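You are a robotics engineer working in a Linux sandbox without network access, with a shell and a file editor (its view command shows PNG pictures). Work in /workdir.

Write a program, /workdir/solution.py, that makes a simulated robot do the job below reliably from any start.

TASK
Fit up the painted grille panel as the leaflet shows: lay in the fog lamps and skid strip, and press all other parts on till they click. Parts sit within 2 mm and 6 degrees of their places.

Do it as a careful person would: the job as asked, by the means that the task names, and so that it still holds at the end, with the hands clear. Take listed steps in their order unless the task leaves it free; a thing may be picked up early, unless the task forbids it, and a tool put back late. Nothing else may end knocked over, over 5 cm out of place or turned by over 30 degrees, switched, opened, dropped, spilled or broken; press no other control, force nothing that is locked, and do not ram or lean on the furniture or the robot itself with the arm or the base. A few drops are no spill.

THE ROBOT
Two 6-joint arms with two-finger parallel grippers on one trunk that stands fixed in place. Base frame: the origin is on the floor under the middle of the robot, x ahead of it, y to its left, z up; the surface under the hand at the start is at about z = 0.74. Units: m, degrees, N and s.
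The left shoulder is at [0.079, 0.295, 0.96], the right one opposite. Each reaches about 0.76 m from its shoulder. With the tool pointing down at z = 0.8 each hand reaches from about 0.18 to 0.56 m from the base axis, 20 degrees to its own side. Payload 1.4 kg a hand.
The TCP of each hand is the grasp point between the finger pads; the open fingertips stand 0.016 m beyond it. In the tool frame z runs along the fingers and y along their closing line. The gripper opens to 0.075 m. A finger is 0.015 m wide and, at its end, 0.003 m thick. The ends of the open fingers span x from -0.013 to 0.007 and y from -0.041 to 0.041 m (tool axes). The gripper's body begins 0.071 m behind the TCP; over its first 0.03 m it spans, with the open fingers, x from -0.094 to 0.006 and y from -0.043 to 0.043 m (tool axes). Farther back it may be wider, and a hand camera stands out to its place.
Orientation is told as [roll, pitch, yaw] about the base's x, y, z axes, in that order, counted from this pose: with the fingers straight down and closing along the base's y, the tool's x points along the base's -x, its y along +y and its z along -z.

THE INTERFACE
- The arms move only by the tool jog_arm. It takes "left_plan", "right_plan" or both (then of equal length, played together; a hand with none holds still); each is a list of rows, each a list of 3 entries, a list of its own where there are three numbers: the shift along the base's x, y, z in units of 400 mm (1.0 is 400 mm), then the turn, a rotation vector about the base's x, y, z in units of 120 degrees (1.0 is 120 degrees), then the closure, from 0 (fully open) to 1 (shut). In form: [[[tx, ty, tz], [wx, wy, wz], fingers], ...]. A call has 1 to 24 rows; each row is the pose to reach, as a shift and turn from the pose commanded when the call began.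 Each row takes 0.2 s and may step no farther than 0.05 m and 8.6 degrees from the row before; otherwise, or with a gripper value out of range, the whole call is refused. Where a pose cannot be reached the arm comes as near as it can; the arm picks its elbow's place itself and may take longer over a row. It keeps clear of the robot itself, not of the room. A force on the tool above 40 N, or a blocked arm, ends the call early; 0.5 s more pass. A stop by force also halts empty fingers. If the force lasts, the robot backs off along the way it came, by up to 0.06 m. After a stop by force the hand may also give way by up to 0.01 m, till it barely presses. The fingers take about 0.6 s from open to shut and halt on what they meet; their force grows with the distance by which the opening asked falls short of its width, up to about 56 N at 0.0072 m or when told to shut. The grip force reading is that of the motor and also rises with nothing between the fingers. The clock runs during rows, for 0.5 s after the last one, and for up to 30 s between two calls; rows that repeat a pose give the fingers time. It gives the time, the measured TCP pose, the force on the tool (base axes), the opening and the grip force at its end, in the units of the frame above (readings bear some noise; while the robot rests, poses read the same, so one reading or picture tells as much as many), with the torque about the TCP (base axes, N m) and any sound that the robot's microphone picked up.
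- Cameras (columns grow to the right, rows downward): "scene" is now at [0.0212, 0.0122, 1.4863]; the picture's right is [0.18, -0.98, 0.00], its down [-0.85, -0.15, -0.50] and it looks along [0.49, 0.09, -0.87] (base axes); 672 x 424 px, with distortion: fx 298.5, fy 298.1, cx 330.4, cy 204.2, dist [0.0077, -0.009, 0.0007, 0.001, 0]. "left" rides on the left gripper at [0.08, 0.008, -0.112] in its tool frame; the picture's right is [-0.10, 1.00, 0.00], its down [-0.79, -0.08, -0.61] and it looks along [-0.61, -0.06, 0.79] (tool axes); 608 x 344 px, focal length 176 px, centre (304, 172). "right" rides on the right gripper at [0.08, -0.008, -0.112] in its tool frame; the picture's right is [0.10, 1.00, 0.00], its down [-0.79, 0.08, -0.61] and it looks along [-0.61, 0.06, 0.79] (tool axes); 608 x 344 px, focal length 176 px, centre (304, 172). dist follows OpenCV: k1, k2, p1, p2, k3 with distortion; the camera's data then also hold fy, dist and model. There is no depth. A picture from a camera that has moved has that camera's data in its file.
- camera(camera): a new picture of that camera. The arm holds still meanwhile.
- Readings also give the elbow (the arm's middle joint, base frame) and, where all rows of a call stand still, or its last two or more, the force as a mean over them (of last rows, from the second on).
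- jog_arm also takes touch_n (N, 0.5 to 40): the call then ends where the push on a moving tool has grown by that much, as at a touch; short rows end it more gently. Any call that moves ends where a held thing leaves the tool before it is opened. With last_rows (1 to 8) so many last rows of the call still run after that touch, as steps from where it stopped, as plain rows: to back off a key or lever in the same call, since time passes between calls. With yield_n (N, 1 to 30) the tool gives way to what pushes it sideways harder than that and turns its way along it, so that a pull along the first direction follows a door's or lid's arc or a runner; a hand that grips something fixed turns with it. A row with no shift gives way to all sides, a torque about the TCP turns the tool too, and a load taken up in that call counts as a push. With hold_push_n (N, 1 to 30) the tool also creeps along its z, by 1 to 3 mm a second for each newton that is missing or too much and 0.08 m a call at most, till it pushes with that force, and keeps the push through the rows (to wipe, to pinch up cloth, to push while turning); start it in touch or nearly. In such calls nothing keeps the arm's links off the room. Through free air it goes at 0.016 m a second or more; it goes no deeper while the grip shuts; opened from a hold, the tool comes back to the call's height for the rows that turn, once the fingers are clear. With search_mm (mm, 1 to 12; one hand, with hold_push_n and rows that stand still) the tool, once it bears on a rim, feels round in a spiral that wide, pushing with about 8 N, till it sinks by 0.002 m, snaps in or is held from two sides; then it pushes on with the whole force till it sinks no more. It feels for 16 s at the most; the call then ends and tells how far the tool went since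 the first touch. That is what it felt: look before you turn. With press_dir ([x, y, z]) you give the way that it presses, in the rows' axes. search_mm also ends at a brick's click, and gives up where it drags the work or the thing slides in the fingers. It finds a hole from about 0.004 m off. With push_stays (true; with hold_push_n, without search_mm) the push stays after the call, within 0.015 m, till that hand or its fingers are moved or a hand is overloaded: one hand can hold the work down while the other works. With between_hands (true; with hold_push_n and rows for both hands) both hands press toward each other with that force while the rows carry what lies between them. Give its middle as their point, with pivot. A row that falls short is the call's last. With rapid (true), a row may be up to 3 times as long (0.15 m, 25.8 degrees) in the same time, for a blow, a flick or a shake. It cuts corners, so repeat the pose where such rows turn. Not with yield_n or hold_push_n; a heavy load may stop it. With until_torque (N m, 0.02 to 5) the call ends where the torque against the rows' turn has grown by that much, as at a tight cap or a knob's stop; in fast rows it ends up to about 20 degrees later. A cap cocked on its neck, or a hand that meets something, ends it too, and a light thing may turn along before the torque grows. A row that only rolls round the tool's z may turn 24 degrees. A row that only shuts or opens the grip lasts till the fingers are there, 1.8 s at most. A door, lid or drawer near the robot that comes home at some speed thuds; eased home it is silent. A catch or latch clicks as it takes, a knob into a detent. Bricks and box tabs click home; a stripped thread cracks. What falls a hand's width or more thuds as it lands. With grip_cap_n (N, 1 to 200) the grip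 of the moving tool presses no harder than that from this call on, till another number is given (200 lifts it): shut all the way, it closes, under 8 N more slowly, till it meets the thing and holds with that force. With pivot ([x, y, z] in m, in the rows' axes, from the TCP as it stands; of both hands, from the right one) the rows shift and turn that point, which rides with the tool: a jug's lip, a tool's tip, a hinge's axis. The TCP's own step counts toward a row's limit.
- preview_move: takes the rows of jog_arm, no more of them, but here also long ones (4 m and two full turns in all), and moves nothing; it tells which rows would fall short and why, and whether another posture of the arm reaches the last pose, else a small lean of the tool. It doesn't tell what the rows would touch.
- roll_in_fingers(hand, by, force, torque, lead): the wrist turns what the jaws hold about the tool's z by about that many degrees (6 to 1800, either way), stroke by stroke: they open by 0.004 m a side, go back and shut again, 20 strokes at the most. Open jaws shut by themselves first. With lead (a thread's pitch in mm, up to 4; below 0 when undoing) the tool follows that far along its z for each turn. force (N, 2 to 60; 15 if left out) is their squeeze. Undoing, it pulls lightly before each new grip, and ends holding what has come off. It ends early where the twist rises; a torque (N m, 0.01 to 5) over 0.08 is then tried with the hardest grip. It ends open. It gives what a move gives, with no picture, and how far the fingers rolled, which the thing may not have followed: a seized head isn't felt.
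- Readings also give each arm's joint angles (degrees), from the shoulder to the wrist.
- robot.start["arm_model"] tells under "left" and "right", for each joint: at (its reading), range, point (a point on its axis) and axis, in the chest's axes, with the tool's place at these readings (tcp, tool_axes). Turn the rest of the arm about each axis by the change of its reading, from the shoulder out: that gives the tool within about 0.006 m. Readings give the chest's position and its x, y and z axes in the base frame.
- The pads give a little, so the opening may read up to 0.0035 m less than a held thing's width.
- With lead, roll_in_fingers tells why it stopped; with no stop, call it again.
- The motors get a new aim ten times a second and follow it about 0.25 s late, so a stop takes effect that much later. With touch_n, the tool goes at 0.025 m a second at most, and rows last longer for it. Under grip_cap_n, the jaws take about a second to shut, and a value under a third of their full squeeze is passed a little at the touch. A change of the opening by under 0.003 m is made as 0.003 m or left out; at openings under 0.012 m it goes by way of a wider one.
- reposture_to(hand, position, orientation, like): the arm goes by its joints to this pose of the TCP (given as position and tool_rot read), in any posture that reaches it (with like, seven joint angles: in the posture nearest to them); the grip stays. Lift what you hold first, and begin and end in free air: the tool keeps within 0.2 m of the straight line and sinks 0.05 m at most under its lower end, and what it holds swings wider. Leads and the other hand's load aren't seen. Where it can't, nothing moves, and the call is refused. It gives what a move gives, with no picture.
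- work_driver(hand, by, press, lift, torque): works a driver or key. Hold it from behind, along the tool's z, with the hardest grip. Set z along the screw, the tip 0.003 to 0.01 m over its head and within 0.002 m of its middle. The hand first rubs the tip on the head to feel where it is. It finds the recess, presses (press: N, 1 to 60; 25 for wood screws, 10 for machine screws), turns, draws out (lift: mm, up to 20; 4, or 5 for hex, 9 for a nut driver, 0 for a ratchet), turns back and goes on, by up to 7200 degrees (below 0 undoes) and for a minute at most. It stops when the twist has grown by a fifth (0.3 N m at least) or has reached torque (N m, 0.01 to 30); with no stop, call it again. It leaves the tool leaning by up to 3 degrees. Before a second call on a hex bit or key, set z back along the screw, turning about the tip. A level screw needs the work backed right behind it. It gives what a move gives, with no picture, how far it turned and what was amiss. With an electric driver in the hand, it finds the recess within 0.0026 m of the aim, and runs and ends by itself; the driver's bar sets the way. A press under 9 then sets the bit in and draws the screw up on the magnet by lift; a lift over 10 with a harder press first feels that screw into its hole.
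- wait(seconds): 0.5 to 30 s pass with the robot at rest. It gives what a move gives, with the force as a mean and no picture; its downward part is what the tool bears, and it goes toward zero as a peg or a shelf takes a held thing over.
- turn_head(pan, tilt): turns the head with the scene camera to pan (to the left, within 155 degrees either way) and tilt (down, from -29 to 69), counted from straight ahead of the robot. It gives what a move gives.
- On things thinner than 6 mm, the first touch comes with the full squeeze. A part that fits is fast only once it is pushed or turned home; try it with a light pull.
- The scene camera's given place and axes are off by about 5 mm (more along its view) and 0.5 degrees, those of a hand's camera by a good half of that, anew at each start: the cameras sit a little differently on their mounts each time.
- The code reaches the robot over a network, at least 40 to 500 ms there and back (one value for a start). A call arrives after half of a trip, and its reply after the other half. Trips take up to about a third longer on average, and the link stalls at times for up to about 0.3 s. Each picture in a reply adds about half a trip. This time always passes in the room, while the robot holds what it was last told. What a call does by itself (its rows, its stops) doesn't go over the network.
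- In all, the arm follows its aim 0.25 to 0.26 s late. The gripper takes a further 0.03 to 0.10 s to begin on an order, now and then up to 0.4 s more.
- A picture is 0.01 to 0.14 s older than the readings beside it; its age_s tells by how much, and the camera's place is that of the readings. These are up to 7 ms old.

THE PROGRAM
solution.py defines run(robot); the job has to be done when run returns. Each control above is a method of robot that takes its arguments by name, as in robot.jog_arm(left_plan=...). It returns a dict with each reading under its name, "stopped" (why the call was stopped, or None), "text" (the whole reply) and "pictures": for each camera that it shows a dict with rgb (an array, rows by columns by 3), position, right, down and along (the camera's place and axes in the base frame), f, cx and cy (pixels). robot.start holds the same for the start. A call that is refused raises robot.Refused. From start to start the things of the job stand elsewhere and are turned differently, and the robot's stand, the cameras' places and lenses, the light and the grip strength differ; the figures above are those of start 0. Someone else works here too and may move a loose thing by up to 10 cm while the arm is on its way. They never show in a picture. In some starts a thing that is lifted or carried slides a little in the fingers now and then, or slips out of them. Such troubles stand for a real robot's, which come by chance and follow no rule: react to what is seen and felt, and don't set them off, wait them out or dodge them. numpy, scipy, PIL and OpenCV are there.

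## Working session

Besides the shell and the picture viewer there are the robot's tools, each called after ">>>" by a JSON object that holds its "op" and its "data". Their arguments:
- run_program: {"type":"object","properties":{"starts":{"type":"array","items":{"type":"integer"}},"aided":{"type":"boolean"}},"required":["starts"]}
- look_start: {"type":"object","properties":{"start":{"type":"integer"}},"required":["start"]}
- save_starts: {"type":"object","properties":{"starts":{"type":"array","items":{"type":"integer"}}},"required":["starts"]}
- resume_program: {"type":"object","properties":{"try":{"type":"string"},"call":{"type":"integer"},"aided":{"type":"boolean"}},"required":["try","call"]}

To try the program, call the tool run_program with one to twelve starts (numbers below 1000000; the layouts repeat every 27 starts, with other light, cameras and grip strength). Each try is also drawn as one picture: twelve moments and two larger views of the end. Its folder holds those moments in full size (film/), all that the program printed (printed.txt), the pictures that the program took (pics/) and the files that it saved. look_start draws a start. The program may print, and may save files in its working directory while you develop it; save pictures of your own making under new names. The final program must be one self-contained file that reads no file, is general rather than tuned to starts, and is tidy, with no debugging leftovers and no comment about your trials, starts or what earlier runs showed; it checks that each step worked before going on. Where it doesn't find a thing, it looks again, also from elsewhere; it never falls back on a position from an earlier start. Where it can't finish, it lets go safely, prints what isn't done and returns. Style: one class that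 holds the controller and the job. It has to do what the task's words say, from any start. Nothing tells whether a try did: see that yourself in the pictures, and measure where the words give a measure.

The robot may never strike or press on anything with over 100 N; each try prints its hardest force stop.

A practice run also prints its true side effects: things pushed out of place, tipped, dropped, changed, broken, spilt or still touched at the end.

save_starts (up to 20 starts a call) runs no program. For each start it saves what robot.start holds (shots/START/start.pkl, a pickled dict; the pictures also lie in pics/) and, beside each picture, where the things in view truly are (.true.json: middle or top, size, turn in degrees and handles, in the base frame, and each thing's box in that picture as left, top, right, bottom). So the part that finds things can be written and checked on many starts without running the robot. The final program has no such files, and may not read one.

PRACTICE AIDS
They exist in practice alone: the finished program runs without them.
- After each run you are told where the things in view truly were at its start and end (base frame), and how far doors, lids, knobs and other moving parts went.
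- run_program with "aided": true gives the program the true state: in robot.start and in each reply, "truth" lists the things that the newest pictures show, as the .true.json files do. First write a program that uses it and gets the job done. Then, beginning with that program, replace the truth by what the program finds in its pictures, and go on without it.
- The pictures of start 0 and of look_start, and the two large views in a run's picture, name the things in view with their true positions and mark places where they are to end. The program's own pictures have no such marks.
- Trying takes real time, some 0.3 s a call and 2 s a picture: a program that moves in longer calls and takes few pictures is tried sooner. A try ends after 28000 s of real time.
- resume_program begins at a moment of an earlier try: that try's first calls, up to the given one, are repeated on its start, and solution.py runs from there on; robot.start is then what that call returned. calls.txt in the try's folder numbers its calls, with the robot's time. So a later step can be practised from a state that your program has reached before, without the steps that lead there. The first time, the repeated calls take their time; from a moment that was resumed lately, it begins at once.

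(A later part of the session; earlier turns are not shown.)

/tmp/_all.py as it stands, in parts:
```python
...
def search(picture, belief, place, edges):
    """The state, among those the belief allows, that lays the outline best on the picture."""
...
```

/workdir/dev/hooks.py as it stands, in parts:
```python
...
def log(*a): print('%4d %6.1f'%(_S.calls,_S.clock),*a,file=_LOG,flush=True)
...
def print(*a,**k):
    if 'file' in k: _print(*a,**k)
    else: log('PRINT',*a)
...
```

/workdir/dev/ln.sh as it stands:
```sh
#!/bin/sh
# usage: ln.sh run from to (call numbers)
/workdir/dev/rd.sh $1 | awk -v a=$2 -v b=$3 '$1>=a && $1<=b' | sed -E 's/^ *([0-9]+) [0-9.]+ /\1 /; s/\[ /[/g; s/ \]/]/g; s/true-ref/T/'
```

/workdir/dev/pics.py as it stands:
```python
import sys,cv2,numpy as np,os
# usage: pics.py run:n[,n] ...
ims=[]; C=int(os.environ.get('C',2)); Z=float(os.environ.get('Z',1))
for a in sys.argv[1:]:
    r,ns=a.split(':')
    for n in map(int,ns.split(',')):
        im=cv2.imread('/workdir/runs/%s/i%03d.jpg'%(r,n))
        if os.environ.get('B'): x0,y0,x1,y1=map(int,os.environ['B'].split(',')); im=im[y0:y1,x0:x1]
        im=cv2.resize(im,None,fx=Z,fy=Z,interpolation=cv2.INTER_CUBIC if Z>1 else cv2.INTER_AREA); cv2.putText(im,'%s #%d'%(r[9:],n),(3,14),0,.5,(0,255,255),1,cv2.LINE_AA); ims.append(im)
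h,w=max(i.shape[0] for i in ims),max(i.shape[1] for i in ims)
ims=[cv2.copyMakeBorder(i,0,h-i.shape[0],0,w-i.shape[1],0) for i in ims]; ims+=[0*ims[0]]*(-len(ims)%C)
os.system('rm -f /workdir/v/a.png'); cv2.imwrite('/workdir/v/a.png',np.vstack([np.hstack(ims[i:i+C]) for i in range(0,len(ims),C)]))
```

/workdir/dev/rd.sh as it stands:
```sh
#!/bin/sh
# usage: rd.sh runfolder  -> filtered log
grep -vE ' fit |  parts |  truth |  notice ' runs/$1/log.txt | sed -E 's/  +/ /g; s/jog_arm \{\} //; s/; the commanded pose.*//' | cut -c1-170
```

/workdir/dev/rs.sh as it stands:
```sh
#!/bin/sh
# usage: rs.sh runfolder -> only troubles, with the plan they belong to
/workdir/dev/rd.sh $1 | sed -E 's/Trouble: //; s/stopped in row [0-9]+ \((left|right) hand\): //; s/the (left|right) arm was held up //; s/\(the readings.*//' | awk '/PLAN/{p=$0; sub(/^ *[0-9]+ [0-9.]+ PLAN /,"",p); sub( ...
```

>>> {"op": "run_program", "data": {"starts": [198,200,201,205,216,217,219,220,223,224,229,230], "aided": true}}

```text
start 198: the program ran to its end; ended at 3173 s after 1309 calls; force stops 0; side effects: none; picture: runs/028_start198/film.png
truly, at the start (base frame, m): fog lamp middle [0.473, 0.398, 0.758], turned -162.0 degrees; fog lamp middle [0.602, 0.408, 0.758], turned 7.0 degrees; skid strip middle [0.57, -0.414, 0.746], turned 0.0 degrees; longest chrome slat middle [0.385, 0.139, 0.747], turned 87.0 degrees; long chrome slat middle [0.416, -0.122, 0.747], turned -88.0 degrees; short chrome slat middle [0.371, -0.123, 0.747], turned -91.0 degrees; shortest chrome slat middle [0.444, 0.102, 0.747], turned -92.0 degrees; lamp ring middle [0.525, 0.317, 0.749], turned 167.0 degrees; lamp ring middle [0.766, 0.366, 0.749], turned 173.0 degrees; running lamp middle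 [0.617, 0.317, 0.749], turned 0.0 degrees; running lamp middle [0.424, 0.486, 0.749], turned -37.0 degrees; parking sensor middle [0.562, -0.307, 0.75], turned 131.0 degrees; parking sensor middle [0.511, -0.273, 0.75], turned -95.0 degrees; radar cover middle [0.76, -0.224, 0.748], turned -7.0 degrees; front camera middle [0.502, -0.511, 0.751], turned -147.0 degrees; towing eye cover middle [0.685, -0.337, 0.748], turned -173.0 degrees
truly, at the end (base frame, m): fog lamp middle [0.584, 0.201, 0.776], turned -150.0 degrees; fog lamp middle [0.58, -0.171, 0.776], turned -22.0 degrees; skid strip middle [0.494, 0.016, 0.777], turned 89.0 degrees; longest chrome slat middle [0.654, 0.014, 0.779], turned 89.0 degrees; long chrome slat middle [0.626, 0.014, 0.779], turned -91.0 degrees; short chrome slat middle [0.598, 0.015, 0.779], turned -91.0 degrees; shortest chrome slat middle [0.57, 0.015, 0.779], turned -91.0 degrees; lamp ring middle [0.584, 0.201, 0.783], turned 173.0 degrees; lamp ring middle [0.58, -0.171, 0.783], turned 97.0 degrees; running lamp middle [0.646, -0.174, 0.776], turned -91.0 degrees; running lamp middle [0.65, 0.202, 0.776], turned -91.0 degrees; parking sensor middle [0.547, 0.139, 0.772], turned -157.0 degrees; parking sensor middle [0.544, -0.109, 0.772], turned 66.0 degrees; radar cover middle [0.532, 0.075, 0.775], turned 89.0 degrees; front camera middle [0.532, 0.015, 0.775], turned 89.0 degrees; towing eye cover middle [0.531, -0.045, 0.775], turned 179.0 degrees

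start 200: the program ran to its end; ended at 2147 s after 942 calls; force stops 0; side effects: none; picture: runs/028_start200/film.png
truly, at the start (base frame, m): fog lamp middle [0.676, 0.255, 0.758], turned -93.0 degrees; fog lamp middle [0.596, 0.466, 0.758], turned -154.0 degrees; skid strip middle [0.53, -0.316, 0.746], turned 2.0 degrees; longest chrome slat middle [0.37, 0.332, 0.747], turned -93.0 degrees; long chrome slat middle [0.353, 0.079, 0.747], turned -87.0 degrees; short chrome slat middle [0.297, 0.039, 0.747], turned -95.0 degrees; shortest chrome slat middle [0.306, 0.3, 0.747], turned -112.0 degrees; lamp ring middle [0.571, 0.599, 0.749], turned 104.0 degrees; lamp ring middle [0.359, 0.639, 0.749], turned -117.0 degrees; running lamp middle [0.474, 0.593, 0.749], turned -19.0 degrees; running lamp middle [0.525, 0.488, 0.749], turned -70.0 degrees; parking sensor middle [0.656, 0.13, 0.75], turned -70.0 degrees; parking sensor middle [0.545, -0.07, 0.75], turned -49.0 degrees; radar cover middle [0.276, -0.278, 0.748], turned -170.0 degrees; front camera middle [0.695, 0.001, 0.751], turned 133.0 degrees; towing eye cover middle [0.439, -0.094, 0.748], turned -144.0 degrees
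truly, at the end (base frame, m): fog lamp middle [0.519, -0.005, 0.776], turned -72.0 degrees; fog lamp middle [0.524, 0.367, 0.776], turned -154.0 degrees; skid strip middle [0.434, 0.183, 0.777], turned 89.0 degrees; longest chrome slat middle [0.594, 0.18, 0.779], turned -91.0 degrees; long chrome slat middle [0.566, 0.181, 0.779], turned 89.0 degrees; short chrome slat middle [0.538, 0.181, 0.779], turned 89.0 degrees; shortest chrome slat middle [0.51, 0.182, 0.779], turned -91.0 degrees; lamp ring middle [0.52, -0.005, 0.783], turned 74.0 degrees; lamp ring middle [0.525, 0.367, 0.783], turned -132.0 degrees; running lamp middle [0.586, -0.008, 0.776], turned -91.0 degrees; running lamp middle [0.591, 0.368, 0.776], turned -91.0 degrees; parking sensor middle [0.488, 0.306, 0.772], turned 2.0 degrees; parking sensor middle [0.484, 0.058, 0.772], turned -106.0 degrees; radar cover middle [0.473, 0.242, 0.775], turned -91.0 degrees; front camera middle [0.472, 0.182, 0.775], turned 89.0 degrees; towing eye cover middle [0.471, 0.122, 0.775], turned -67.0 degrees

start 201: the program ran to its end; ended at 2132 s after 987 calls; force stops 0; side effects: none; picture: runs/028_start201/film.png
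truly, at the start (base frame, m): fog lamp middle [0.574, 0.31, 0.758], turned 47.0 degrees; fog lamp middle [0.209, 0.452, 0.758], turned 142.0 degrees; skid strip middle [0.369, -0.372, 0.746], turned 6.0 degrees; longest chrome slat middle [0.194, 0.277, 0.747], turned -83.0 degrees; long chrome slat middle [0.18, 0.02, 0.747], turned -89.0 degrees; short chrome slat middle [0.238, -0.065, 0.747], turned -84.0 degrees; shortest chrome slat middle [0.291, 0.147, 0.747], turned -78.0 degrees; lamp ring middle [0.385, 0.408, 0.749], turned 113.0 degrees; lamp ring middle [0.572, 0.545, 0.749], turned -141.0 degrees; running lamp middle [0.633, 0.479, 0.749], turned -162.0 degrees; running lamp middle [0.267, 0.32, 0.749], turned 120.0 degrees; parking sensor middle [0.447, -0.452, 0.75], turned 43.0 degrees; parking sensor middle [0.551, -0.221, 0.75], turned -57.0 degrees; radar cover middle [0.472, -0.292, 0.748], turned 19.0 degrees; front camera middle [0.394, -0.283, 0.751], turned -46.0 degrees; towing eye cover middle [0.369, -0.163, 0.748], turned -145.0 degrees
truly, at the end (base frame, m): fog lamp middle [0.403, 0.272, 0.776], turned 104.0 degrees; fog lamp middle [0.436, -0.098, 0.776], turned -12.0 degrees; skid strip middle [0.332, 0.079, 0.777], turned 95.0 degrees; longest chrome slat middle [0.491, 0.094, 0.779], turned -85.0 degrees; long chrome slat middle [0.464, 0.091, 0.779], turned -85.0 degrees; short chrome slat middle [0.436, 0.089, 0.779], turned -85.0 degrees; shortest chrome slat middle [0.408, 0.086, 0.779], turned -85.0 degrees; lamp ring middle [0.403, 0.273, 0.783], turned 159.0 degrees; lamp ring middle [0.436, -0.098, 0.783], turned -79.0 degrees; running lamp middle [0.502, -0.094, 0.776], turned 95.0 degrees; running lamp middle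 [0.469, 0.281, 0.776], turned 95.0 degrees; parking sensor middle [0.373, 0.208, 0.772], turned 93.0 degrees; parking sensor middle [0.395, -0.039, 0.772], turned -178.0 degrees; radar cover middle [0.365, 0.143, 0.775], turned 95.0 degrees; front camera middle [0.37, 0.083, 0.775], turned 95.0 degrees; towing eye cover middle [0.375, 0.023, 0.775], turned 74.0 degrees

start 205: the program ran to its end; ended at 1890 s after 890 calls; force stops 0; side effects: none; picture: runs/028_start205/film.png
truly, at the start (base frame, m): fog lamp middle [0.472, 0.463, 0.758], turned 18.0 degrees; fog lamp middle [0.714, 0.333, 0.758], turned -36.0 degrees; skid strip middle [0.348, -0.435, 0.746], turned -5.0 degrees; longest chrome slat middle [0.263, 0.232, 0.747], turned -99.0 degrees; long chrome slat middle [0.26, -0.111, 0.747], turned 84.0 degrees; short chrome slat middle [0.21, -0.119, 0.747], turned -88.0 degrees; shortest chrome slat middle [0.323, 0.208, 0.747], turned -79.0 degrees; lamp ring middle [0.564, 0.329, 0.749], turned -18.0 degrees; lamp ring middle [0.368, 0.348, 0.749], turned -88.0 degrees; running lamp middle [0.649, 0.431, 0.749], turned -93.0 degrees; running lamp middle [0.465, 0.321, 0.749], turned 111.0 degrees; parking sensor middle [0.603, -0.139, 0.75], turned -3.0 degrees; parking sensor middle [0.376, -0.368, 0.75], turned -77.0 degrees; radar cover middle [0.544, -0.411, 0.748], turned -120.0 degrees; front camera middle [0.453, -0.291, 0.751], turned 139.0 degrees; towing eye cover middle [0.342, -0.531, 0.748], turned 23.0 degrees
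truly, at the end (base frame, m): fog lamp middle [0.461, 0.178, 0.776], turned -67.0 degrees; fog lamp middle [0.429, -0.192, 0.776], turned -77.0 degrees; skid strip middle [0.357, 0.0, 0.777], turned 85.0 degrees; longest chrome slat middle [0.517, -0.013, 0.779], turned -95.0 degrees; long chrome slat middle [0.489, -0.011, 0.779], turned 85.0 degrees; short chrome slat middle [0.461, -0.008, 0.779], turned -95.0 degrees; shortest chrome slat middle [0.433, -0.006, 0.779], turned -95.0 degrees; lamp ring middle [0.461, 0.178, 0.783], turned 50.0 degrees; lamp ring middle [0.429, -0.192, 0.783], turned -57.0 degrees; running lamp middle [0.494, -0.2, 0.776], turned 85.0 degrees; running lamp middle [0.527, 0.175, 0.776], turned -95.0 degrees; parking sensor middle [0.42, 0.12, 0.772], turned 1.0 degrees; parking sensor middle [0.398, -0.127, 0.772], turned -170.0 degrees; radar cover middle [0.4, 0.057, 0.775], turned -95.0 degrees; front camera middle [0.395, -0.003, 0.775], turned 85.0 degrees; towing eye cover middle [0.39, -0.062, 0.775], turned -58.0 degrees

start 216: the program ran to its end; ended at 2112 s after 975 calls; force stops 0; side effects: none; picture: runs/028_start216/film.png
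truly, at the start (base frame, m): fog lamp middle [0.41, 0.502, 0.758], turned -97.0 degrees; fog lamp middle [0.271, 0.518, 0.758], turned 159.0 degrees; skid strip middle [0.457, -0.327, 0.746], turned 3.0 degrees; longest chrome slat middle [0.283, 0.222, 0.747], turned 88.0 degrees; long chrome slat middle [0.324, -0.047, 0.747], turned -82.0 degrees; short chrome slat middle [0.401, -0.177, 0.747], turned 7.0 degrees; shortest chrome slat middle [0.367, 0.075, 0.747], turned 96.0 degrees; lamp ring middle [0.545, 0.39, 0.749], turned 129.0 degrees; lamp ring middle [0.384, 0.355, 0.749], turned 76.0 degrees; running lamp middle [0.443, 0.574, 0.749], turned -1.0 degrees; running lamp middle [0.235, 0.173, 0.749], turned 96.0 degrees; parking sensor middle [0.621, 0.161, 0.75], turned -51.0 degrees; parking sensor middle [0.464, -0.256, 0.75], turned -4.0 degrees; radar cover middle [0.616, 0.063, 0.748], turned -98.0 degrees; front camera middle [0.582, -0.163, 0.751], turned -16.0 degrees; towing eye cover middle [0.271, -0.242, 0.748], turned 130.0 degrees
truly, at the end (base frame, m): fog lamp middle [0.465, 0.288, 0.776], turned 139.0 degrees; fog lamp middle [0.503, -0.083, 0.776], turned 43.0 degrees; skid strip middle [0.396, 0.093, 0.777], turned 96.0 degrees; longest chrome slat middle [0.556, 0.11, 0.779], turned 96.0 degrees; long chrome slat middle [0.528, 0.107, 0.779], turned -84.0 degrees; short chrome slat middle [0.5, 0.104, 0.779], turned 96.0 degrees; shortest chrome slat middle [0.472, 0.101, 0.779], turned 96.0 degrees; lamp ring middle [0.465, 0.287, 0.783], turned 41.0 degrees; lamp ring middle [0.503, -0.083, 0.783], turned -154.0 degrees; running lamp middle [0.53, 0.296, 0.776], turned -84.0 degrees; running lamp middle [0.569, -0.078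, 0.776], turned 96.0 degrees; parking sensor middle [0.435, 0.222, 0.772], turned 21.0 degrees; parking sensor middle [0.461, -0.025, 0.772], turned 42.0 degrees; radar cover middle [0.428, 0.157, 0.775], turned -84.0 degrees; front camera middle [0.434, 0.097, 0.775], turned 96.0 degrees; towing eye cover middle [0.441, 0.037, 0.775], turned -140.0 degrees

start 217: the program ran to its end; ended at 1291 s after 391 calls; force stops 0; side effects: none; picture: runs/028_start217/film.png
truly, at the start (base frame, m): fog lamp middle [0.603, -0.047, 0.758], turned -17.0 degrees; fog lamp middle [0.43, 0.236, 0.758], turned -159.0 degrees; skid strip middle [0.385, -0.563, 0.746], turned -16.0 degrees; longest chrome slat middle [0.27, 0.026, 0.747], turned -101.0 degrees; long chrome slat middle [0.212, -0.122, 0.747], turned -94.0 degrees; short chrome slat middle [0.232, -0.239, 0.747], turned -95.0 degrees; shortest chrome slat middle [0.328, -0.047, 0.747], turned -103.0 degrees; lamp ring middle [0.375, 0.147, 0.749], turned -97.0 degrees; lamp ring middle [0.289, 0.302, 0.749], turned -13.0 degrees; running lamp middle [0.512, 0.328, 0.749], turned -168.0 degrees; running lamp middle [0.271, 0.228, 0.749], turned -35.0 degrees; parking sensor middle [0.368, -0.372, 0.75], turned 28.0 degrees; parking sensor middle [0.281, -0.292, 0.75], turned 147.0 degrees; radar cover middle [0.281, -0.359, 0.748], turned 117.0 degrees; front camera middle [0.52, -0.425, 0.751], turned -29.0 degrees; towing eye cover middle [0.428, -0.422, 0.748], turned -61.0 degrees
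truly, at the end (base frame, m): fog lamp middle [0.603, -0.047, 0.758], turned -17.0 degrees; fog lamp middle [0.43, 0.236, 0.758], turned -159.0 degrees; skid strip middle [0.385, -0.563, 0.746], turned -16.0 degrees; longest chrome slat middle [0.528, -0.136, 0.779], turned -96.0 degrees; long chrome slat middle [0.316, -0.168, 0.746], turned -107.0 degrees; short chrome slat middle [0.232, -0.239, 0.747], turned -95.0 degrees; shortest chrome slat middle [0.328, -0.046, 0.747], turned -103.0 degrees; lamp ring middle [0.375, 0.147, 0.749], turned -97.0 degrees; lamp ring middle [0.289, 0.302, 0.749], turned -13.0 degrees; running lamp middle [0.512, 0.328, 0.749], turned -168.0 degrees; running lamp middle [0.271, 0.228, 0.749], turned -35.0 degrees; parking sensor middle [0.368, -0.372, 0.75], turned 28.0 degrees; parking sensor middle [0.281, -0.292, 0.75], turned 147.0 degrees; radar cover middle [0.281, -0.359, 0.748], turned 117.0 degrees; front camera middle [0.52, -0.425, 0.751], turned -29.0 degrees; towing eye cover middle [0.428, -0.422, 0.748], turned -61.0 degrees

start 219: the program ran to its end; ended at 2263 s after 941 calls; force stops 0; side effects: none; picture: runs/028_start219/film.png
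truly, at the start (base frame, m): fog lamp middle [0.713, 0.08, 0.758], turned 59.0 degrees; skid strip middle [0.567, -0.449, 0.746], turned -3.0 degrees; longest chrome slat middle [0.342, 0.219, 0.747], turned -92.0 degrees; long chrome slat middle [0.379, -0.045, 0.747], turned -85.0 degrees; short chrome slat middle [0.35, -0.065, 0.747], turned 95.0 degrees; shortest chrome slat middle [0.403, 0.069, 0.747], turned -82.0 degrees; lamp ring middle [0.425, 0.304, 0.749], turned -135.0 degrees; lamp ring middle [0.523, 0.406, 0.749], turned -151.0 degrees; running lamp middle [0.654, 0.291, 0.749], turned 88.0 degrees; running lamp middle [0.314, 0.426, 0.749], turned 15.0 degrees; parking sensor middle [0.697, 0.001, 0.75], turned -162.0 degrees; parking sensor middle [0.687, -0.207, 0.75], turned -154.0 degrees; radar cover middle [0.478, -0.246, 0.748], turned 174.0 degrees; front camera middle [0.329, -0.393, 0.751], turned -53.0 degrees; towing eye cover middle [0.358, -0.465, 0.748], turned 3.0 degrees; push rivet middle [0.522, -0.339, 0.746], turned -148.0 degrees
truly, at the end (base frame, m): fog lamp middle [0.524, 0.2, 0.776], turned -42.0 degrees; fog lamp middle [0.56, -0.17, 0.776], turned -80.0 degrees; skid strip middle [0.567, -0.449, 0.746], turned -3.0 degrees; longest chrome slat middle [0.613, 0.022, 0.779], turned -85.0 degrees; long chrome slat middle [0.586, 0.019, 0.779], turned -85.0 degrees; short chrome slat middle [0.558, 0.016, 0.779], turned 95.0 degrees; shortest chrome slat middle [0.53, 0.014, 0.779], turned -85.0 degrees; lamp ring middle [0.559, -0.17, 0.783], turned 73.0 degrees; lamp ring middle [0.524, 0.2, 0.783], turned -171.0 degrees; running lamp middle [0.625, -0.166, 0.776], turned 95.0 degrees; running lamp middle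 [0.59, 0.208, 0.776], turned 95.0 degrees; parking sensor middle [0.758, 0.017, 0.75], turned 107.0 degrees; parking sensor middle [0.518, -0.112, 0.772], turned -70.0 degrees; radar cover middle [0.478, -0.246, 0.748], turned 174.0 degrees; front camera middle [0.329, -0.393, 0.751], turned -53.0 degrees; towing eye cover middle [0.358, -0.465, 0.748], turned 3.0 degrees

start 220: the program ran to its end; ended at 2061 s after 1091 calls; force stops 0; side effects: none; picture: runs/028_start220/film.png
truly, at the start (base frame, m): fog lamp middle [0.375, 0.346, 0.758], turned 104.0 degrees; fog lamp middle [0.435, 0.473, 0.758], turned 109.0 degrees; skid strip middle [0.429, -0.492, 0.746], turned -102.0 degrees; longest chrome slat middle [0.282, 0.115, 0.747], turned 85.0 degrees; long chrome slat middle [0.292, -0.155, 0.747], turned -97.0 degrees; short chrome slat middle [0.34, -0.094, 0.747], turned 90.0 degrees; shortest chrome slat middle [0.361, 0.267, 0.747], turned -4.0 degrees; lamp ring middle [0.511, 0.296, 0.749], turned -24.0 degrees; lamp ring middle [0.693, 0.375, 0.749], turned -39.0 degrees; running lamp middle [0.659, 0.238, 0.749], turned -63.0 degrees; running lamp middle [0.337, 0.458, 0.749], turned -136.0 degrees; parking sensor middle [0.611, -0.261, 0.75], turned 107.0 degrees; parking sensor middle [0.555, -0.467, 0.75], turned 83.0 degrees; radar cover middle [0.459, -0.295, 0.748], turned 48.0 degrees; front camera middle [0.596, -0.146, 0.751], turned -178.0 degrees; towing eye cover middle [0.575, -0.31, 0.748], turned -157.0 degrees
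truly, at the end (base frame, m): fog lamp middle [0.473, -0.194, 0.776], turned 118.0 degrees; fog lamp middle [0.508, 0.176, 0.776], turned 30.0 degrees; skid strip middle [0.403, -0.001, 0.777], turned 84.0 degrees; longest chrome slat middle [0.562, -0.016, 0.779], turned 85.0 degrees; long chrome slat middle [0.534, -0.013, 0.779], turned -95.0 degrees; short chrome slat middle [0.507, -0.01, 0.779], turned 85.0 degrees; shortest chrome slat middle [0.479, -0.008, 0.779], turned -95.0 degrees; lamp ring middle [0.508, 0.176, 0.783], turned 124.0 degrees; lamp ring middle [0.473, -0.194, 0.783], turned -99.0 degrees; running lamp middle [0.539, -0.202, 0.776], turned 85.0 degrees; running lamp middle [0.574, 0.172, 0.776], turned -95.0 degrees; parking sensor middle [0.466, 0.118, 0.772], turned 134.0 degrees; parking sensor middle [0.443, -0.129, 0.772], turned 56.0 degrees; radar cover middle [0.446, 0.055, 0.775], turned 85.0 degrees; front camera middle [0.441, -0.004, 0.775], turned 85.0 degrees; towing eye cover middle [0.435, -0.064, 0.775], turned 66.0 degrees

start 223: the program ran to its end; ended at 2839 s after 1134 calls; force stops 0; side effects: none; picture: runs/028_start223/film.png
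truly, at the start (base frame, m): fog lamp middle [0.342, 0.456, 0.758], turned 154.0 degrees; fog lamp middle [0.443, 0.267, 0.758], turned 149.0 degrees; skid strip middle [0.462, -0.454, 0.746], turned 2.0 degrees; longest chrome slat middle [0.248, 0.104, 0.747], turned -78.0 degrees; long chrome slat middle [0.47, -0.252, 0.747], turned 179.0 degrees; short chrome slat middle [0.33, -0.093, 0.747], turned -94.0 degrees; shortest chrome slat middle [0.332, 0.103, 0.747], turned -88.0 degrees; lamp ring middle [0.643, 0.251, 0.749], turned 165.0 degrees; lamp ring middle [0.504, 0.454, 0.749], turned -157.0 degrees; running lamp middle [0.336, 0.236, 0.749], turned -9.0 degrees; running lamp middle [0.359, 0.367, 0.749], turned -58.0 degrees; parking sensor middle [0.242, -0.101, 0.75], turned -69.0 degrees; parking sensor middle [0.679, -0.275, 0.75], turned -143.0 degrees; radar cover middle [0.264, -0.243, 0.748], turned 6.0 degrees; front camera middle [0.625, -0.076, 0.751], turned 13.0 degrees; towing eye cover middle [0.257, -0.176, 0.748], turned -154.0 degrees
truly, at the end (base frame, m): fog lamp middle [0.46, -0.186, 0.776], turned 67.0 degrees; fog lamp middle [0.462, 0.186, 0.776], turned 55.0 degrees; skid strip middle [0.374, 0.001, 0.777], turned 90.0 degrees; longest chrome slat middle [0.533, 0.0, 0.779], turned -90.0 degrees; long chrome slat middle [0.505, 0.0, 0.779], turned -90.0 degrees; short chrome slat middle [0.477, 0.0, 0.779], turned -90.0 degrees; shortest chrome slat middle [0.449, 0.0, 0.779], turned -90.0 degrees; lamp ring middle [0.46, -0.186, 0.783], turned 145.0 degrees; lamp ring middle [0.463, 0.186, 0.783], turned -81.0 degrees; running lamp middle [0.526, -0.188, 0.776], turned 90.0 degrees; running lamp middle [0.529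, 0.188, 0.776], turned 90.0 degrees; parking sensor middle [0.425, -0.123, 0.772], turned -179.0 degrees; parking sensor middle [0.426, 0.124, 0.772], turned -150.0 degrees; radar cover middle [0.412, 0.061, 0.775], turned -90.0 degrees; front camera middle [0.411, 0.001, 0.775], turned 90.0 degrees; towing eye cover middle [0.411, -0.059, 0.775], turned -94.0 degrees

start 224: the program ran to its end; ended at 2054 s after 1001 calls; force stops 0; side effects: none; picture: runs/028_start224/film.png
truly, at the start (base frame, m): fog lamp middle [0.621, 0.369, 0.758], turned -78.0 degrees; fog lamp middle [0.254, 0.357, 0.758], turned -122.0 degrees; skid strip middle [0.456, -0.488, 0.746], turned 7.0 degrees; longest chrome slat middle [0.229, 0.141, 0.747], turned -91.0 degrees; long chrome slat middle [0.332, -0.073, 0.747], turned 95.0 degrees; short chrome slat middle [0.23, -0.089, 0.747], turned -89.0 degrees; shortest chrome slat middle [0.42, 0.351, 0.747], turned 32.0 degrees; lamp ring middle [0.542, 0.554, 0.749], turned 129.0 degrees; lamp ring middle [0.432, 0.492, 0.749], turned -26.0 degrees; running lamp middle [0.548, 0.348, 0.749], turned 85.0 degrees; running lamp middle [0.327, 0.14, 0.749], turned -67.0 degrees; parking sensor middle [0.592, -0.201, 0.75], turned 95.0 degrees; parking sensor middle [0.675, -0.314, 0.75], turned -44.0 degrees; radar cover middle [0.448, -0.41, 0.748], turned -106.0 degrees; front camera middle [0.274, -0.101, 0.751], turned 131.0 degrees; towing eye cover middle [0.249, -0.38, 0.748], turned -111.0 degrees
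truly, at the end (base frame, m): fog lamp middle [0.475, -0.135, 0.776], turned -97.0 degrees; fog lamp middle [0.461, 0.237, 0.776], turned -159.0 degrees; skid strip middle [0.381, 0.047, 0.777], turned 92.0 degrees; longest chrome slat middle [0.54, 0.053, 0.779], turned -88.0 degrees; long chrome slat middle [0.512, 0.052, 0.779], turned 92.0 degrees; short chrome slat middle [0.484, 0.051, 0.779], turned -88.0 degrees; shortest chrome slat middle [0.456, 0.05, 0.779], turned -88.0 degrees; lamp ring middle [0.475, -0.135, 0.783], turned 113.0 degrees; lamp ring middle [0.462, 0.236, 0.783], turned -93.0 degrees; running lamp middle [0.528, 0.241, 0.776], turned -88.0 degrees; running lamp middle [0.541, -0.135, 0.776], turned 92.0 degrees; parking sensor middle [0.437, -0.075, 0.772], turned -91.0 degrees; parking sensor middle [0.428, 0.173, 0.772], turned 5.0 degrees; radar cover middle [0.416, 0.109, 0.775], turned -87.0 degrees; front camera middle [0.418, 0.049, 0.775], turned 92.0 degrees; towing eye cover middle [0.421, -0.011, 0.775], turned 99.0 degrees

start 229: the program ran to its end; ended at 2016 s after 954 calls; force stops 0; side effects: none; picture: runs/028_start229/film.png
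truly, at the start (base frame, m): fog lamp middle [0.481, 0.292, 0.758], turned -177.0 degrees; fog lamp middle [0.67, 0.465, 0.758], turned 7.0 degrees; skid strip middle [0.421, -0.425, 0.746], turned 178.0 degrees; longest chrome slat middle [0.266, 0.289, 0.747], turned 93.0 degrees; long chrome slat middle [0.313, -0.129, 0.747], turned -98.0 degrees; short chrome slat middle [0.269, 0.044, 0.747], turned -100.0 degrees; shortest chrome slat middle [0.343, 0.092, 0.747], turned -70.0 degrees; lamp ring middle [0.643, 0.21, 0.749], turned 6.0 degrees; lamp ring middle [0.479, 0.469, 0.749], turned -46.0 degrees; running lamp middle [0.387, 0.268, 0.749], turned 16.0 degrees; running lamp middle [0.578, 0.316, 0.749], turned 79.0 degrees; parking sensor middle [0.366, -0.238, 0.75], turned -92.0 degrees; parking sensor middle [0.554, -0.512, 0.75], turned 80.0 degrees; radar cover middle [0.61, -0.277, 0.748], turned -154.0 degrees; front camera middle [0.494, -0.291, 0.751], turned -12.0 degrees; towing eye cover middle [0.625, -0.406, 0.748], turned -89.0 degrees
truly, at the end (base frame, m): fog lamp middle [0.491, 0.186, 0.776], turned 81.0 degrees; fog lamp middle [0.474, -0.186, 0.776], turned -63.0 degrees; skid strip middle [0.395, 0.004, 0.777], turned -93.0 degrees; longest chrome slat middle [0.554, -0.003, 0.779], turned 87.0 degrees; long chrome slat middle [0.526, -0.002, 0.779], turned -93.0 degrees; short chrome slat middle [0.498, -0.001, 0.779], turned -93.0 degrees; shortest chrome slat middle [0.47, 0.001, 0.779], turned -93.0 degrees; lamp ring middle [0.474, -0.186, 0.783], turned 6.0 degrees; lamp ring middle [0.491, 0.186, 0.783], turned 161.0 degrees; running lamp middle [0.557, 0.185, 0.776], turned 87.0 degrees; running lamp middle [0.54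, -0.191, 0.776], turned -93.0 degrees; parking sensor middle [0.441, -0.122, 0.772], turned 2.0 degrees; parking sensor middle [0.452, 0.126, 0.772], turned -177.0 degrees; radar cover middle [0.435, 0.062, 0.775], turned -93.0 degrees; front camera middle [0.433, 0.002, 0.775], turned 87.0 degrees; towing eye cover middle [0.43, -0.058, 0.775], turned -121.0 degrees

start 230: the program ran to its end; ended at 1926 s after 963 calls; force stops 1, the hardest at 40 N; side effects: none; picture: runs/028_start230/film.png
truly, at the start (base frame, m): fog lamp middle [0.443, 0.326, 0.758], turned 138.0 degrees; fog lamp middle [0.551, 0.454, 0.758], turned -140.0 degrees; skid strip middle [0.631, -0.465, 0.746], turned 161.0 degrees; longest chrome slat middle [0.295, 0.138, 0.747], turned -79.0 degrees; long chrome slat middle [0.25, 0.101, 0.747], turned -84.0 degrees; short chrome slat middle [0.332, -0.158, 0.747], turned -102.0 degrees; shortest chrome slat middle [0.343, 0.225, 0.747], turned 84.0 degrees; lamp ring middle [0.434, 0.489, 0.749], turned -122.0 degrees; lamp ring middle [0.342, 0.401, 0.749], turned -131.0 degrees; running lamp middle [0.595, 0.352, 0.749], turned 0.0 degrees; running lamp middle [0.237, 0.371, 0.749], turned -98.0 degrees; parking sensor middle [0.622, -0.302, 0.75], turned 60.0 degrees; parking sensor middle [0.378, -0.478, 0.75], turned -41.0 degrees; radar cover middle [0.47, -0.288, 0.748], turned 145.0 degrees; front camera middle [0.704, -0.202, 0.751], turned -66.0 degrees; towing eye cover middle [0.656, -0.102, 0.748], turned 175.0 degrees
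truly, at the end (base frame, m): fog lamp middle [0.478, 0.195, 0.776], turned -160.0 degrees; fog lamp middle [0.514, -0.176, 0.776], turned -9.0 degrees; skid strip middle [0.409, 0.001, 0.777], turned -85.0 degrees; longest chrome slat middle [0.568, 0.016, 0.779], turned -84.0 degrees; long chrome slat middle [0.54, 0.014, 0.779], turned -84.0 degrees; short chrome slat middle [0.512, 0.011, 0.779], turned -85.0 degrees; shortest chrome slat middle [0.484, 0.008, 0.779], turned -84.0 degrees; lamp ring middle [0.479, 0.194, 0.783], turned 62.0 degrees; lamp ring middle [0.514, -0.176, 0.783], turned -162.0 degrees; running lamp middle [0.544, 0.203, 0.776], turned -84.0 degrees; running lamp middle [0.58, -0.171, 0.776], turned 96.0 degrees; parking sensor middle [0.449, 0.129, 0.772], turned 139.0 degrees; parking sensor middle [0.472, -0.118, 0.772], turned -160.0 degrees; radar cover middle [0.441, 0.064, 0.775], turned 96.0 degrees; front camera middle [0.447, 0.005, 0.775], turned 95.0 degrees; towing eye cover middle [0.452, -0.055, 0.775], turned 122.0 degrees
```

```bash
cd /workdir; for s in 198 200 201 205 216 217 219 220 223 224 229 230; do echo "== $s"; dev/rs.sh 028_start$s | grep -v LOOKROUND$ | cut -c1-190; done
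```

```text
== 198
1024 2317.1 the fingers missed the push rivet. <sight #236> rivet left cost 118 at [454.2 -43.5] [ 3 -29 -1] -> [ 0 0 -108] w29 STOP [437.8 -5.3] #234 
1095 2482.3 LOOKROUND push rivet
1126 2582.0 no push rivet is in sight. <LOOKROUND push> rivet left cost 14 at [419.4 -45. ] [ 0 -39 -86] -> [ 0 36 -136] w16 seat #242 
1131 2593.7 LOOKROUND push rivet
1158 2683.5 no push rivet is in sight. <LOOKROUND push> 
1164 2696.2 LOOKROUND push rivet
1196 2803.0 no push rivet is in sight. <LOOKROUND push> 
1203 2821.6 LOOKROUND push rivet
1235 2930.2 no push rivet is in sight. <LOOKROUND push> 
1241 2945.4 LOOKROUND push rivet
1270 3049.3 no push rivet is in sight. <LOOKROUND push> 
1276 3064.6 LOOKROUND push rivet
1305 3163.5 no push rivet is in sight. <LOOKROUND push> 
1307 3167.9 Not done: push rivet <LOOKROUND push> 
1309 3172.9 END fitted 19 clicks 16 fails 9 real 2202 cpu 202
== 200
 794 1803.4 the fingers don't get round the push rivet. <sight #191> rivet right cost 38 at [326.8 -61.6] [ 0 31 -26] -> [ 0 -44 29] w16 seat #188 
 942 2145.9 END fitted 20 clicks 17 fails 1 real 1576 cpu 100
== 201
 65 184.8 LOOKROUND shortest chrome slat
 987 2131.6 END fitted 20 clicks 17 fails 1 real 1637 cpu 131
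== 205
 485 1047.2 the parking sensor isn't where it was seen. <sight #122> sens right cost 13 at [ 603. -139.5] [ 0 24 -100] -> [ 0 24 -65] w22 seat #121
 890 1889.4 END fitted 20 clicks 17 fails 1 real 1439 cpu 94
== 216
 126 377.1 the fingers don't get round the shortest chrome slat. <sight #35> s1 left cost 227 at [360. 189.] [ 0 0 -86] -> [ 0 0 17] w12 STOP [362.6 427.1] #32
 975 2111.5 END fitted 20 clicks 17 fails 10 real 1649 cpu 174
== 217
 53 159.6 the long chrome slat isn't where it was seen. <sight #18> s3 right cost 81 at [ 211.5 -124.5] [ 0 12 86] -> [ 0 12 1] w12 STOP [ 289. -633.2] #17
 72 199.6 (the held thing left the tool <picked #21> s3 right cost 87 at [ 211.5 -124.5] [ 0 8 86] -> [0 8 7] w12 STOP [ 306.1 -662.8] #19
 78 212.4 LOOKROUND long chrome slat
 117 332.2 LOOKROUND longest chrome slat
 168 460.6 LOOKROUND long chrome slat
 201 588.7 no long chrome slat is in sight. <LOOKROUND long> s4 right cost 2 at [289.5 18. ] [ 0 -8 89] -> [ 0 -8 84] w12 seat #34
 207 602.7 LOOKROUND long chrome slat
 236 718.7 no long chrome slat is in sight. <LOOKROUND long> 
 242 736.7 LOOKROUND long chrome slat
 273 864.9 no long chrome slat is in sight. <LOOKROUND long> 
 279 881.3 LOOKROUND long chrome slat
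 313 1014.2 no long chrome slat is in sight. <LOOKROUND long> 
 319 1028.4 LOOKROUND long chrome slat
 343 1124.9 no long chrome slat is in sight. <LOOKROUND long> 
 352 1155.3 LOOKROUND long chrome slat
 386 1280.4 no long chrome slat is in sight. <LOOKROUND long> 
 388 1285.0 Not done: long chrome slat, short chrome slat, shortest chrome slat, fog lamp, fog lamp, lamp ring, lamp ring, running lamp, running lamp, parking senso <LOOKROUND long> 
 391 1291.2 END fitted 1 clicks 1 fails 17 real 1060 cpu 295
== 219
 102 266.2 the fingers missed the parking sensor. <sight #22> sens right cost 147 at [685.5 -31.5] [ 0 -45 23] -> [ 0 -45 63] w21 STOP [307.4 67.8] #21
 671 1362.5 LOOKROUND parking sensor
 697 1448.0 no parking sensor is in sight. <LOOKROUND parking> sens right cost 0 at [ 552. -268.5] [ 0 0 107] -> [ 0 0 -85] w22 seat #139
 702 1457.6 LOOKROUND parking sensor
 731 1558.6 no parking sensor is in sight. <LOOKROUND parking> 
 737 1571.8 LOOKROUND parking sensor
 772 1707.5 no parking sensor is in sight. <LOOKROUND parking> 
 778 1722.6 LOOKROUND parking sensor
 806 1812.5 no parking sensor is in sight. <LOOKROUND parking> 
 812 1826.0 LOOKROUND parking sensor
 838 1922.2 LOOKROUND parking sensor
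 864 2015.8 LOOKROUND parking sensor
 897 2119.2 no parking sensor is in sight. <LOOKROUND parking> 
 903 2130.9 LOOKROUND parking sensor
 935 2245.6 no parking sensor is in sight. <LOOKROUND parking> 
 937 2249.7 Not done: parking sensor, towing eye cover, front camera, radar cover, skid strip, push rivet, push rivet, push rivet, push rivet <LOOKROUND parking> 
 941 2263.2 END fitted 11 clicks 9 fails 11 real 1613 cpu 255
== 220
 178 367.1 the short chrome slat didn't click. <press s2> s2 right cost 5 at [342. -93.] [ 0 -16 90] -> [ 0 -16 85] w12 seat #38
 193 392.4 the short chrome slat didn't click. <press s2> 
 760 1467.9 (the held thing left the tool <picked #176> strip right cost 2 at [ 432. -492.] [ 0 -16 78] -> [ 0 -16 85] w24 seat #173
 777 1495.6 (the held thing left the tool <picked #180> strip right cost 19 at [ 429. -489.] [ 0 4 76] -> [ 0 4 85] w24 seat #177
 865 1654.4 the push rivet didn't click. <press rivet> rivet right cost 14 at [ 406.8 -261.1] [ 0 -39 82] -> [ 0 36 160] w16 seat #192 
 879 1680.3 the push rivet didn't click. <press rivet> 
1091 2060.5 END fitted 20 clicks 17 fails 6 real 1592 cpu 108
== 223
 49 146.1 LOOKROUND shortest chrome slat
 86 305.3 no shortest chrome slat is in sight. <LOOKROUND shortest> 
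 93 326.6 LOOKROUND shortest chrome slat
 129 481.8 no shortest chrome slat is in sight. <LOOKROUND shortest> 
 135 495.9 LOOKROUND shortest chrome slat
 169 645.3 no shortest chrome slat is in sight. <LOOKROUND shortest> 
 175 657.7 LOOKROUND shortest chrome slat
 205 784.0 no shortest chrome slat is in sight. <LOOKROUND shortest> 
 211 802.2 LOOKROUND shortest chrome slat
 241 921.2 no shortest chrome slat is in sight. <LOOKROUND shortest> 
 247 933.6 LOOKROUND shortest chrome slat
 283 1078.0 LOOKROUND shortest chrome slat
1134 2838.3 END fitted 20 clicks 17 fails 7 real 2157 cpu 329
== 224
 680 1408.0 the radar cover doesn't go in. <at #167> radar left cost 0 at [277.5 -93. ] [ 0 0 -89] -> [0 0 2] w46 seat #148
1001 2053.9 END fitted 20 clicks 17 fails 1 real 1534 cpu 99
== 229
 56 164.8 the fingers missed the push rivet. <sight #18> rivet right cost 118 at [ 436.1 -259. ] [ 0 19 -56] -> [ 0 19 15] w16 STOP [ 432.3 -361.7] #16 
 274 628.9 the fog lamp isn't where it was seen. <sight #68> fog left cost 19 at [664.5 471. ] [ 0 -40 8] -> [ 0 -40 -47] w48 seat #67
 954 2015.3 END fitted 20 clicks 17 fails 2 real 1574 cpu 110
== 230
 60 156.5 the fingers don't get round the push rivet. <sight #19> rivet right cost 89 at [376. 13.5] [ 0 -23 86] -> [ 0 -23 90] w16 STOP [345.4 -2.4] #16 
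 93 244.5 (the force on the tool passed its limit at 40 N  <sight #26> s4 left cost 15 at [298.5 142.5] [ 0 -36 -80] -> [ 0 -36 -85] w12 seat #25
 963 1926.0 END fitted 20 clicks 17 fails 3 real 1474 cpu 116
```

```bash
cd /workdir && dev/ln.sh 028_start198 985 1062 | cut -c1-170; grep -a "notice\|parts" runs/028_start198/log.txt | awk '$1>=940 && $1<1125' | cut -c1-200
```

```text
988 picked #228 gap 15.0 grip [0.1 0.1 0.7 -0. 0.1 -0.] 
990 #229 at [0.5 0.3 35.7 -0.4 -0.6 -0.1] Fz 0 
992 #230 at [0.1 -0.3 25.5 -0.2 -0.3 -0.1] Fz -0 
996 #231 at [0.5 0.6 5.9 0.2 -1.3 -0.1] Fz 1 
998 #232 at [-0.5 -0. 2.9 0.1 -0.9 -0.1] Fz 1 
998 inserted rivet
1007 F [0.6, -0.4, 18.1] w 0.0 heard: snap
1008 press rivet right L1/0 [12, 18, 5] ok
1014 PLAN rivet left cost 118 at [454.2 -43.5] [3 -29 -1] -> [0 0 -108] w29 STOP [437.8 -5.3] #234 
1017 sight #235 [18.2 -1.4 31.7 -5.1 0.6 -8.9] 
1019 felt -0.2 True
1020 sight #236 [-1.1 1. -1.9 -0.2 0.2 -0.1] 
1024 PRINT Trouble: the fingers missed the push rivet.
1033 PLAN rivet right cost 51 at [592.5 -275.6] [0 -21 -2] -> [0 -21 98] w16 STOP [419.3 -45.1] #238 
1037 sight #239 [10.4 0.4 25.2 0.6 0.1 2.] 
1039 felt -0.2 True
1040 sight #240 [-0.9 -0. -2.5 0.2 -0.1 0.1] 
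1047 picked #240 gap 15.0 grip [0.4 -0. -0.5 -0.1 0.1 0.] 
1050 #241 at [-18.8 1.5 4.1 0.2 -0.1 0.1] Fz 1 
1059 PLAN rivet left cost 14 at [419.4 -45.] [0 -39 -86] -> [0 36 -136] w16 seat #242 
1062 sight #243 [15.2 1.3 21.1 0.5 -0.2 0.9] 
 956 2169.3   notice #221 rivet(0.33,-0.21)w1.2 | extra 
 977 2215.2   notice #225 rivet(0.37,-0.08)w1.4 | extra 
1014 2295.6   notice #234 rivet(0.45,-0.06)p0.6 | extra 
1031 2341.4   notice #237  | extra 
1033 2346.7   notice #238 rivet(0.61,-0.28)w1.3 | extra 
1059 2408.2   notice #242 rivet(0.42,-0.03)w1.4 | extra 
1095 2482.3   notice #251  | extra 
1095 2482.3   parts 
1098 2490.8   notice #252  | extra 
1101 2502.6   notice #253  | extra 
1104 2514.2   notice #254  | extra 
1107 2525.3   notice #255  | extra 
1109 2531.2   notice #256  | extra 
1112 2539.6   notice #257  | extra 
1115 2550.3   notice #258  | extra 
1120 2565.5   notice #259  | extra 
1123 2573.5   notice #260  | extra 
```

```bash
cd /workdir && grep -a "notice" runs/028_start198/log.txt | grep -ao "#[0-9]* \|rivet(0.4[0-9],-0.0[0-9])[wp0-9.]*" | tr -d '\n' | grep -ao "#[0-9]* rivet[^#]*" | tr '\n' ' '; C=2 python3 dev/pics.py 028_start198:234,236,237,251
```

```text
#1 rivet(0.45,-0.06)p0.4 #145 rivet(0.46,-0.06)p0.8 #234 rivet(0.45,-0.06)p0.6 #242 rivet(0.42,-0.03)w1.4 
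```

View /workdir/v/a.png

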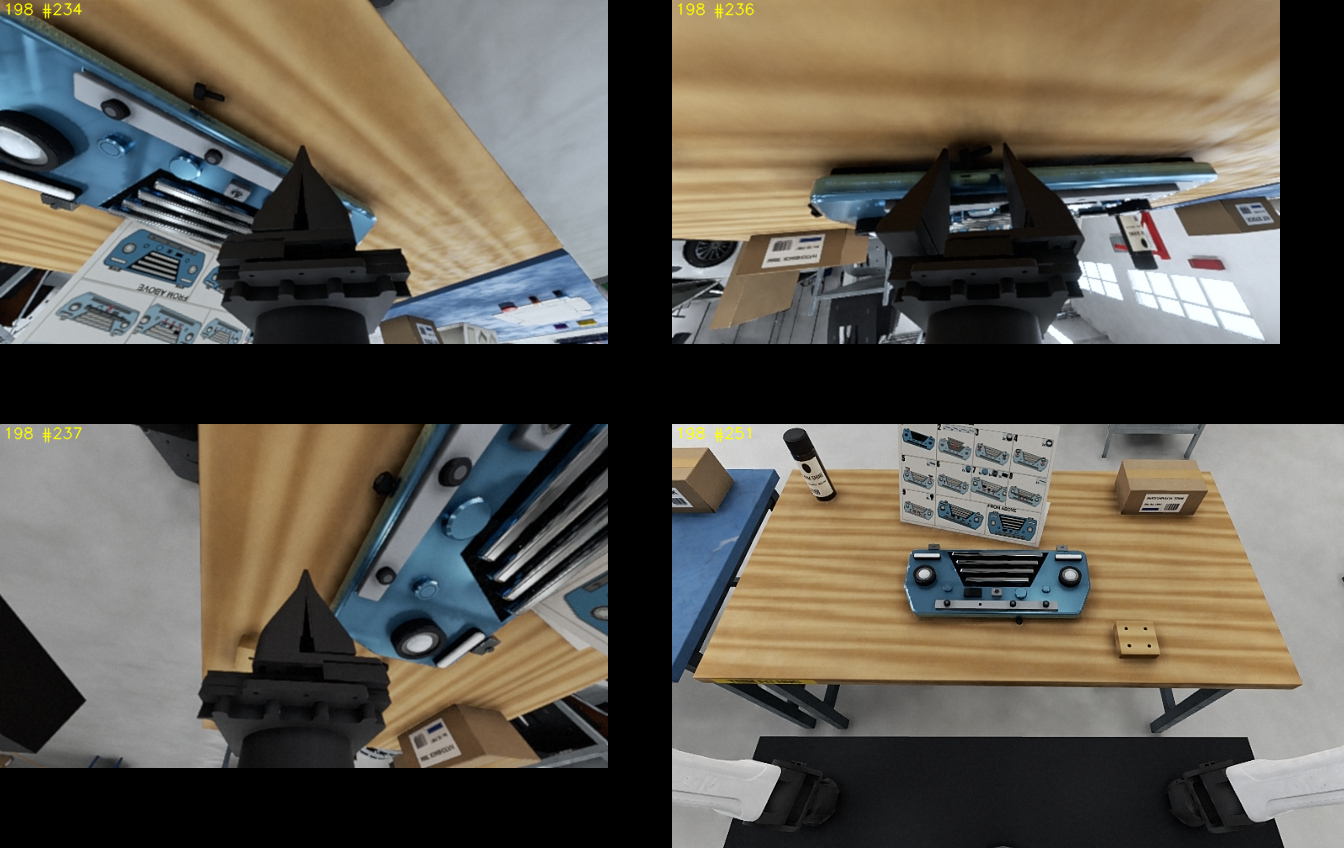

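```bash
cd /workdir && cat > dev/gripstat.py <<'E'
import glob,re,sys,collections
rows=[]
for f in sorted(sum([glob.glob('/workdir/runs/%s_*/log.txt'%r) for r in sys.argv[2:]],[])):
    cur=None
    for l in open(f):
        m=re.search(r'PLAN (\w+) (\w+) cost (\S+) at \[(.*?)\] \[(.*?)\] -> \[(.*?)\] w(\d+) (\w+)',l)
        if m: cur=dict(run=f.split('/')[-2],call=l.split()[0],k=m[1],cost=m[3],at=m[4].split(),rpy=m[5].split(),w=int(m[7]),seat=m[8]=='seat',res=None,tried=False); rows.append(cur)
        elif cur and cur['res'] is None:
            if ' sight ' in l: cur['tried']=True
            if ' picked ' in l: cur['res']='ok '+re.search(r'gap (\S+)',l)[1]
            elif 'Trouble' in l: cur['res']='FAIL '+l.split('Trouble: ')[1][4:22]
for r in rows:
    if r['tried'] and eval(sys.argv[1],dict(r,abs=abs,int=int)): print(r['run'][:3],r['run'][9:],r['call'],r['k'],r['cost'],'w',r['w'],*r['at'],'|',*r['rpy'],r['res'])
E
python3 dev/gripstat.py "k=='rivet' and w>16" 020 023 024 027 028; OMP_NUM_THREADS=1 Z=.5 C=3 python3 dev/notice.py 028_start198:237,251,252,253,254,255,256,257,258,259,260,261
```

```text
020 54 734 rivet 115 w 20 670. -361.9 | 0 -38 -48 ok 15.4
020 66 917 rivet 94 w 31 488.9 -165.4 | 0 0 -100 ok 27.4
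020 68 848 rivet 113 w 35 366.5 -16.8 | 0 0 -159 FAIL fingers missed the
020 68 892 rivet 98 w 18 356. 0.7 | 0 -39 6 ok 15.6
020 78 1108 rivet 99 w 23 558.5 -136.3 | 0 6 -89 ok 15.5
023 165 146 rivet 186 w 32 424.4 -76.5 | -3 -47 6 ok 27.0
023 171 1159 rivet 105 w 29 456. -36. | 1 -35 0 FAIL right arm was held
023 173 87 rivet 199 w 31 679.9 -44.1 | 0 -50 44 ok 27.0
023 174 48 rivet 99 w 29 492.7 -175.6 | -1 6 -105 ok 27.6
023 178 792 rivet 159 w 20 210.8 -278.7 | -4 17 -37 ok 16.0
023 178 878 rivet 289 w 18 170.3 -331.7 | 26 -9 92 FAIL right arm was held
027 201 45 rivet 100 w 30 495.7 -172.6 | 0 12 -98 ok 27.1
027 201 101 rivet 141 w 17 213.1 -250.5 | 1 11 84 ok 14.6
027 205 792 rivet 156 w 19 213.6 -271.9 | -2 20 -35 FAIL fingers missed the
027 205 808 rivet 199 w 19 216.4 -267.7 | 2 25 35 FAIL fingers don't get 
027 205 829 rivet 191 w 19 215.4 -264.5 | -2 27 28 ok 15.2
027 205 904 rivet 243 w 18 173.8 -324.4 | -25 10 -81 FAIL fingers don't get 
027 205 926 rivet 263 w 22 175.2 -324.1 | 26 3 81 FAIL fingers don't get 
027 205 957 rivet 314 w 23 173.3 -322.7 | 27 4 80 FAIL fingers don't get 
027 205 978 rivet 337 w 21 173.9 -324. | 29 8 84 FAIL fingers don't get 
027 205 1009 rivet 378 w 21 173.1 -324. | 33 17 90 FAIL right arm was held
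028 198 1014 rivet 118 w 29 454.2 -43.5 | 3 -29 -1 FAIL fingers missed the
028 200 863 rivet 173 w 30 682.9 -45.5 | -1 -55 50 ok 27.0
028 201 45 rivet 110 w 31 495. -174.2 | 0 12 -98 ok 27.1
028 201 99 rivet 138 w 17 214.8 -252. | 1 0 82 ok 15.0
028 201 927 rivet 126 w 18 556. -42.6 | 0 -35 54 ok 14.5
028 205 767 rivet 165 w 21 214.1 -272. | -2 20 -35 ok 15.2
028 205 826 rivet 239 w 18 173.5 -324.4 | -26 9 -83 ok 14.4
028 219 152 rivet 119 w 29 434. -105. | -1 -38 6 ok 26.9
028 229 61 rivet 137 w 30 438.1 -257.2 | 1 -29 47 ok 7.3
028 230 66 rivet 135 w 30 365.6 -12.4 | 1 3 157 ok 27.4
028_start198 237 
028_start198 251 
028_start198 252 
028_start198 253 
028_start198 254 
028_start198 255 
028_start198 256 
028_start198 257 
028_start198 258 
028_start198 259 
028_start198 260 
028_start198 261 
```

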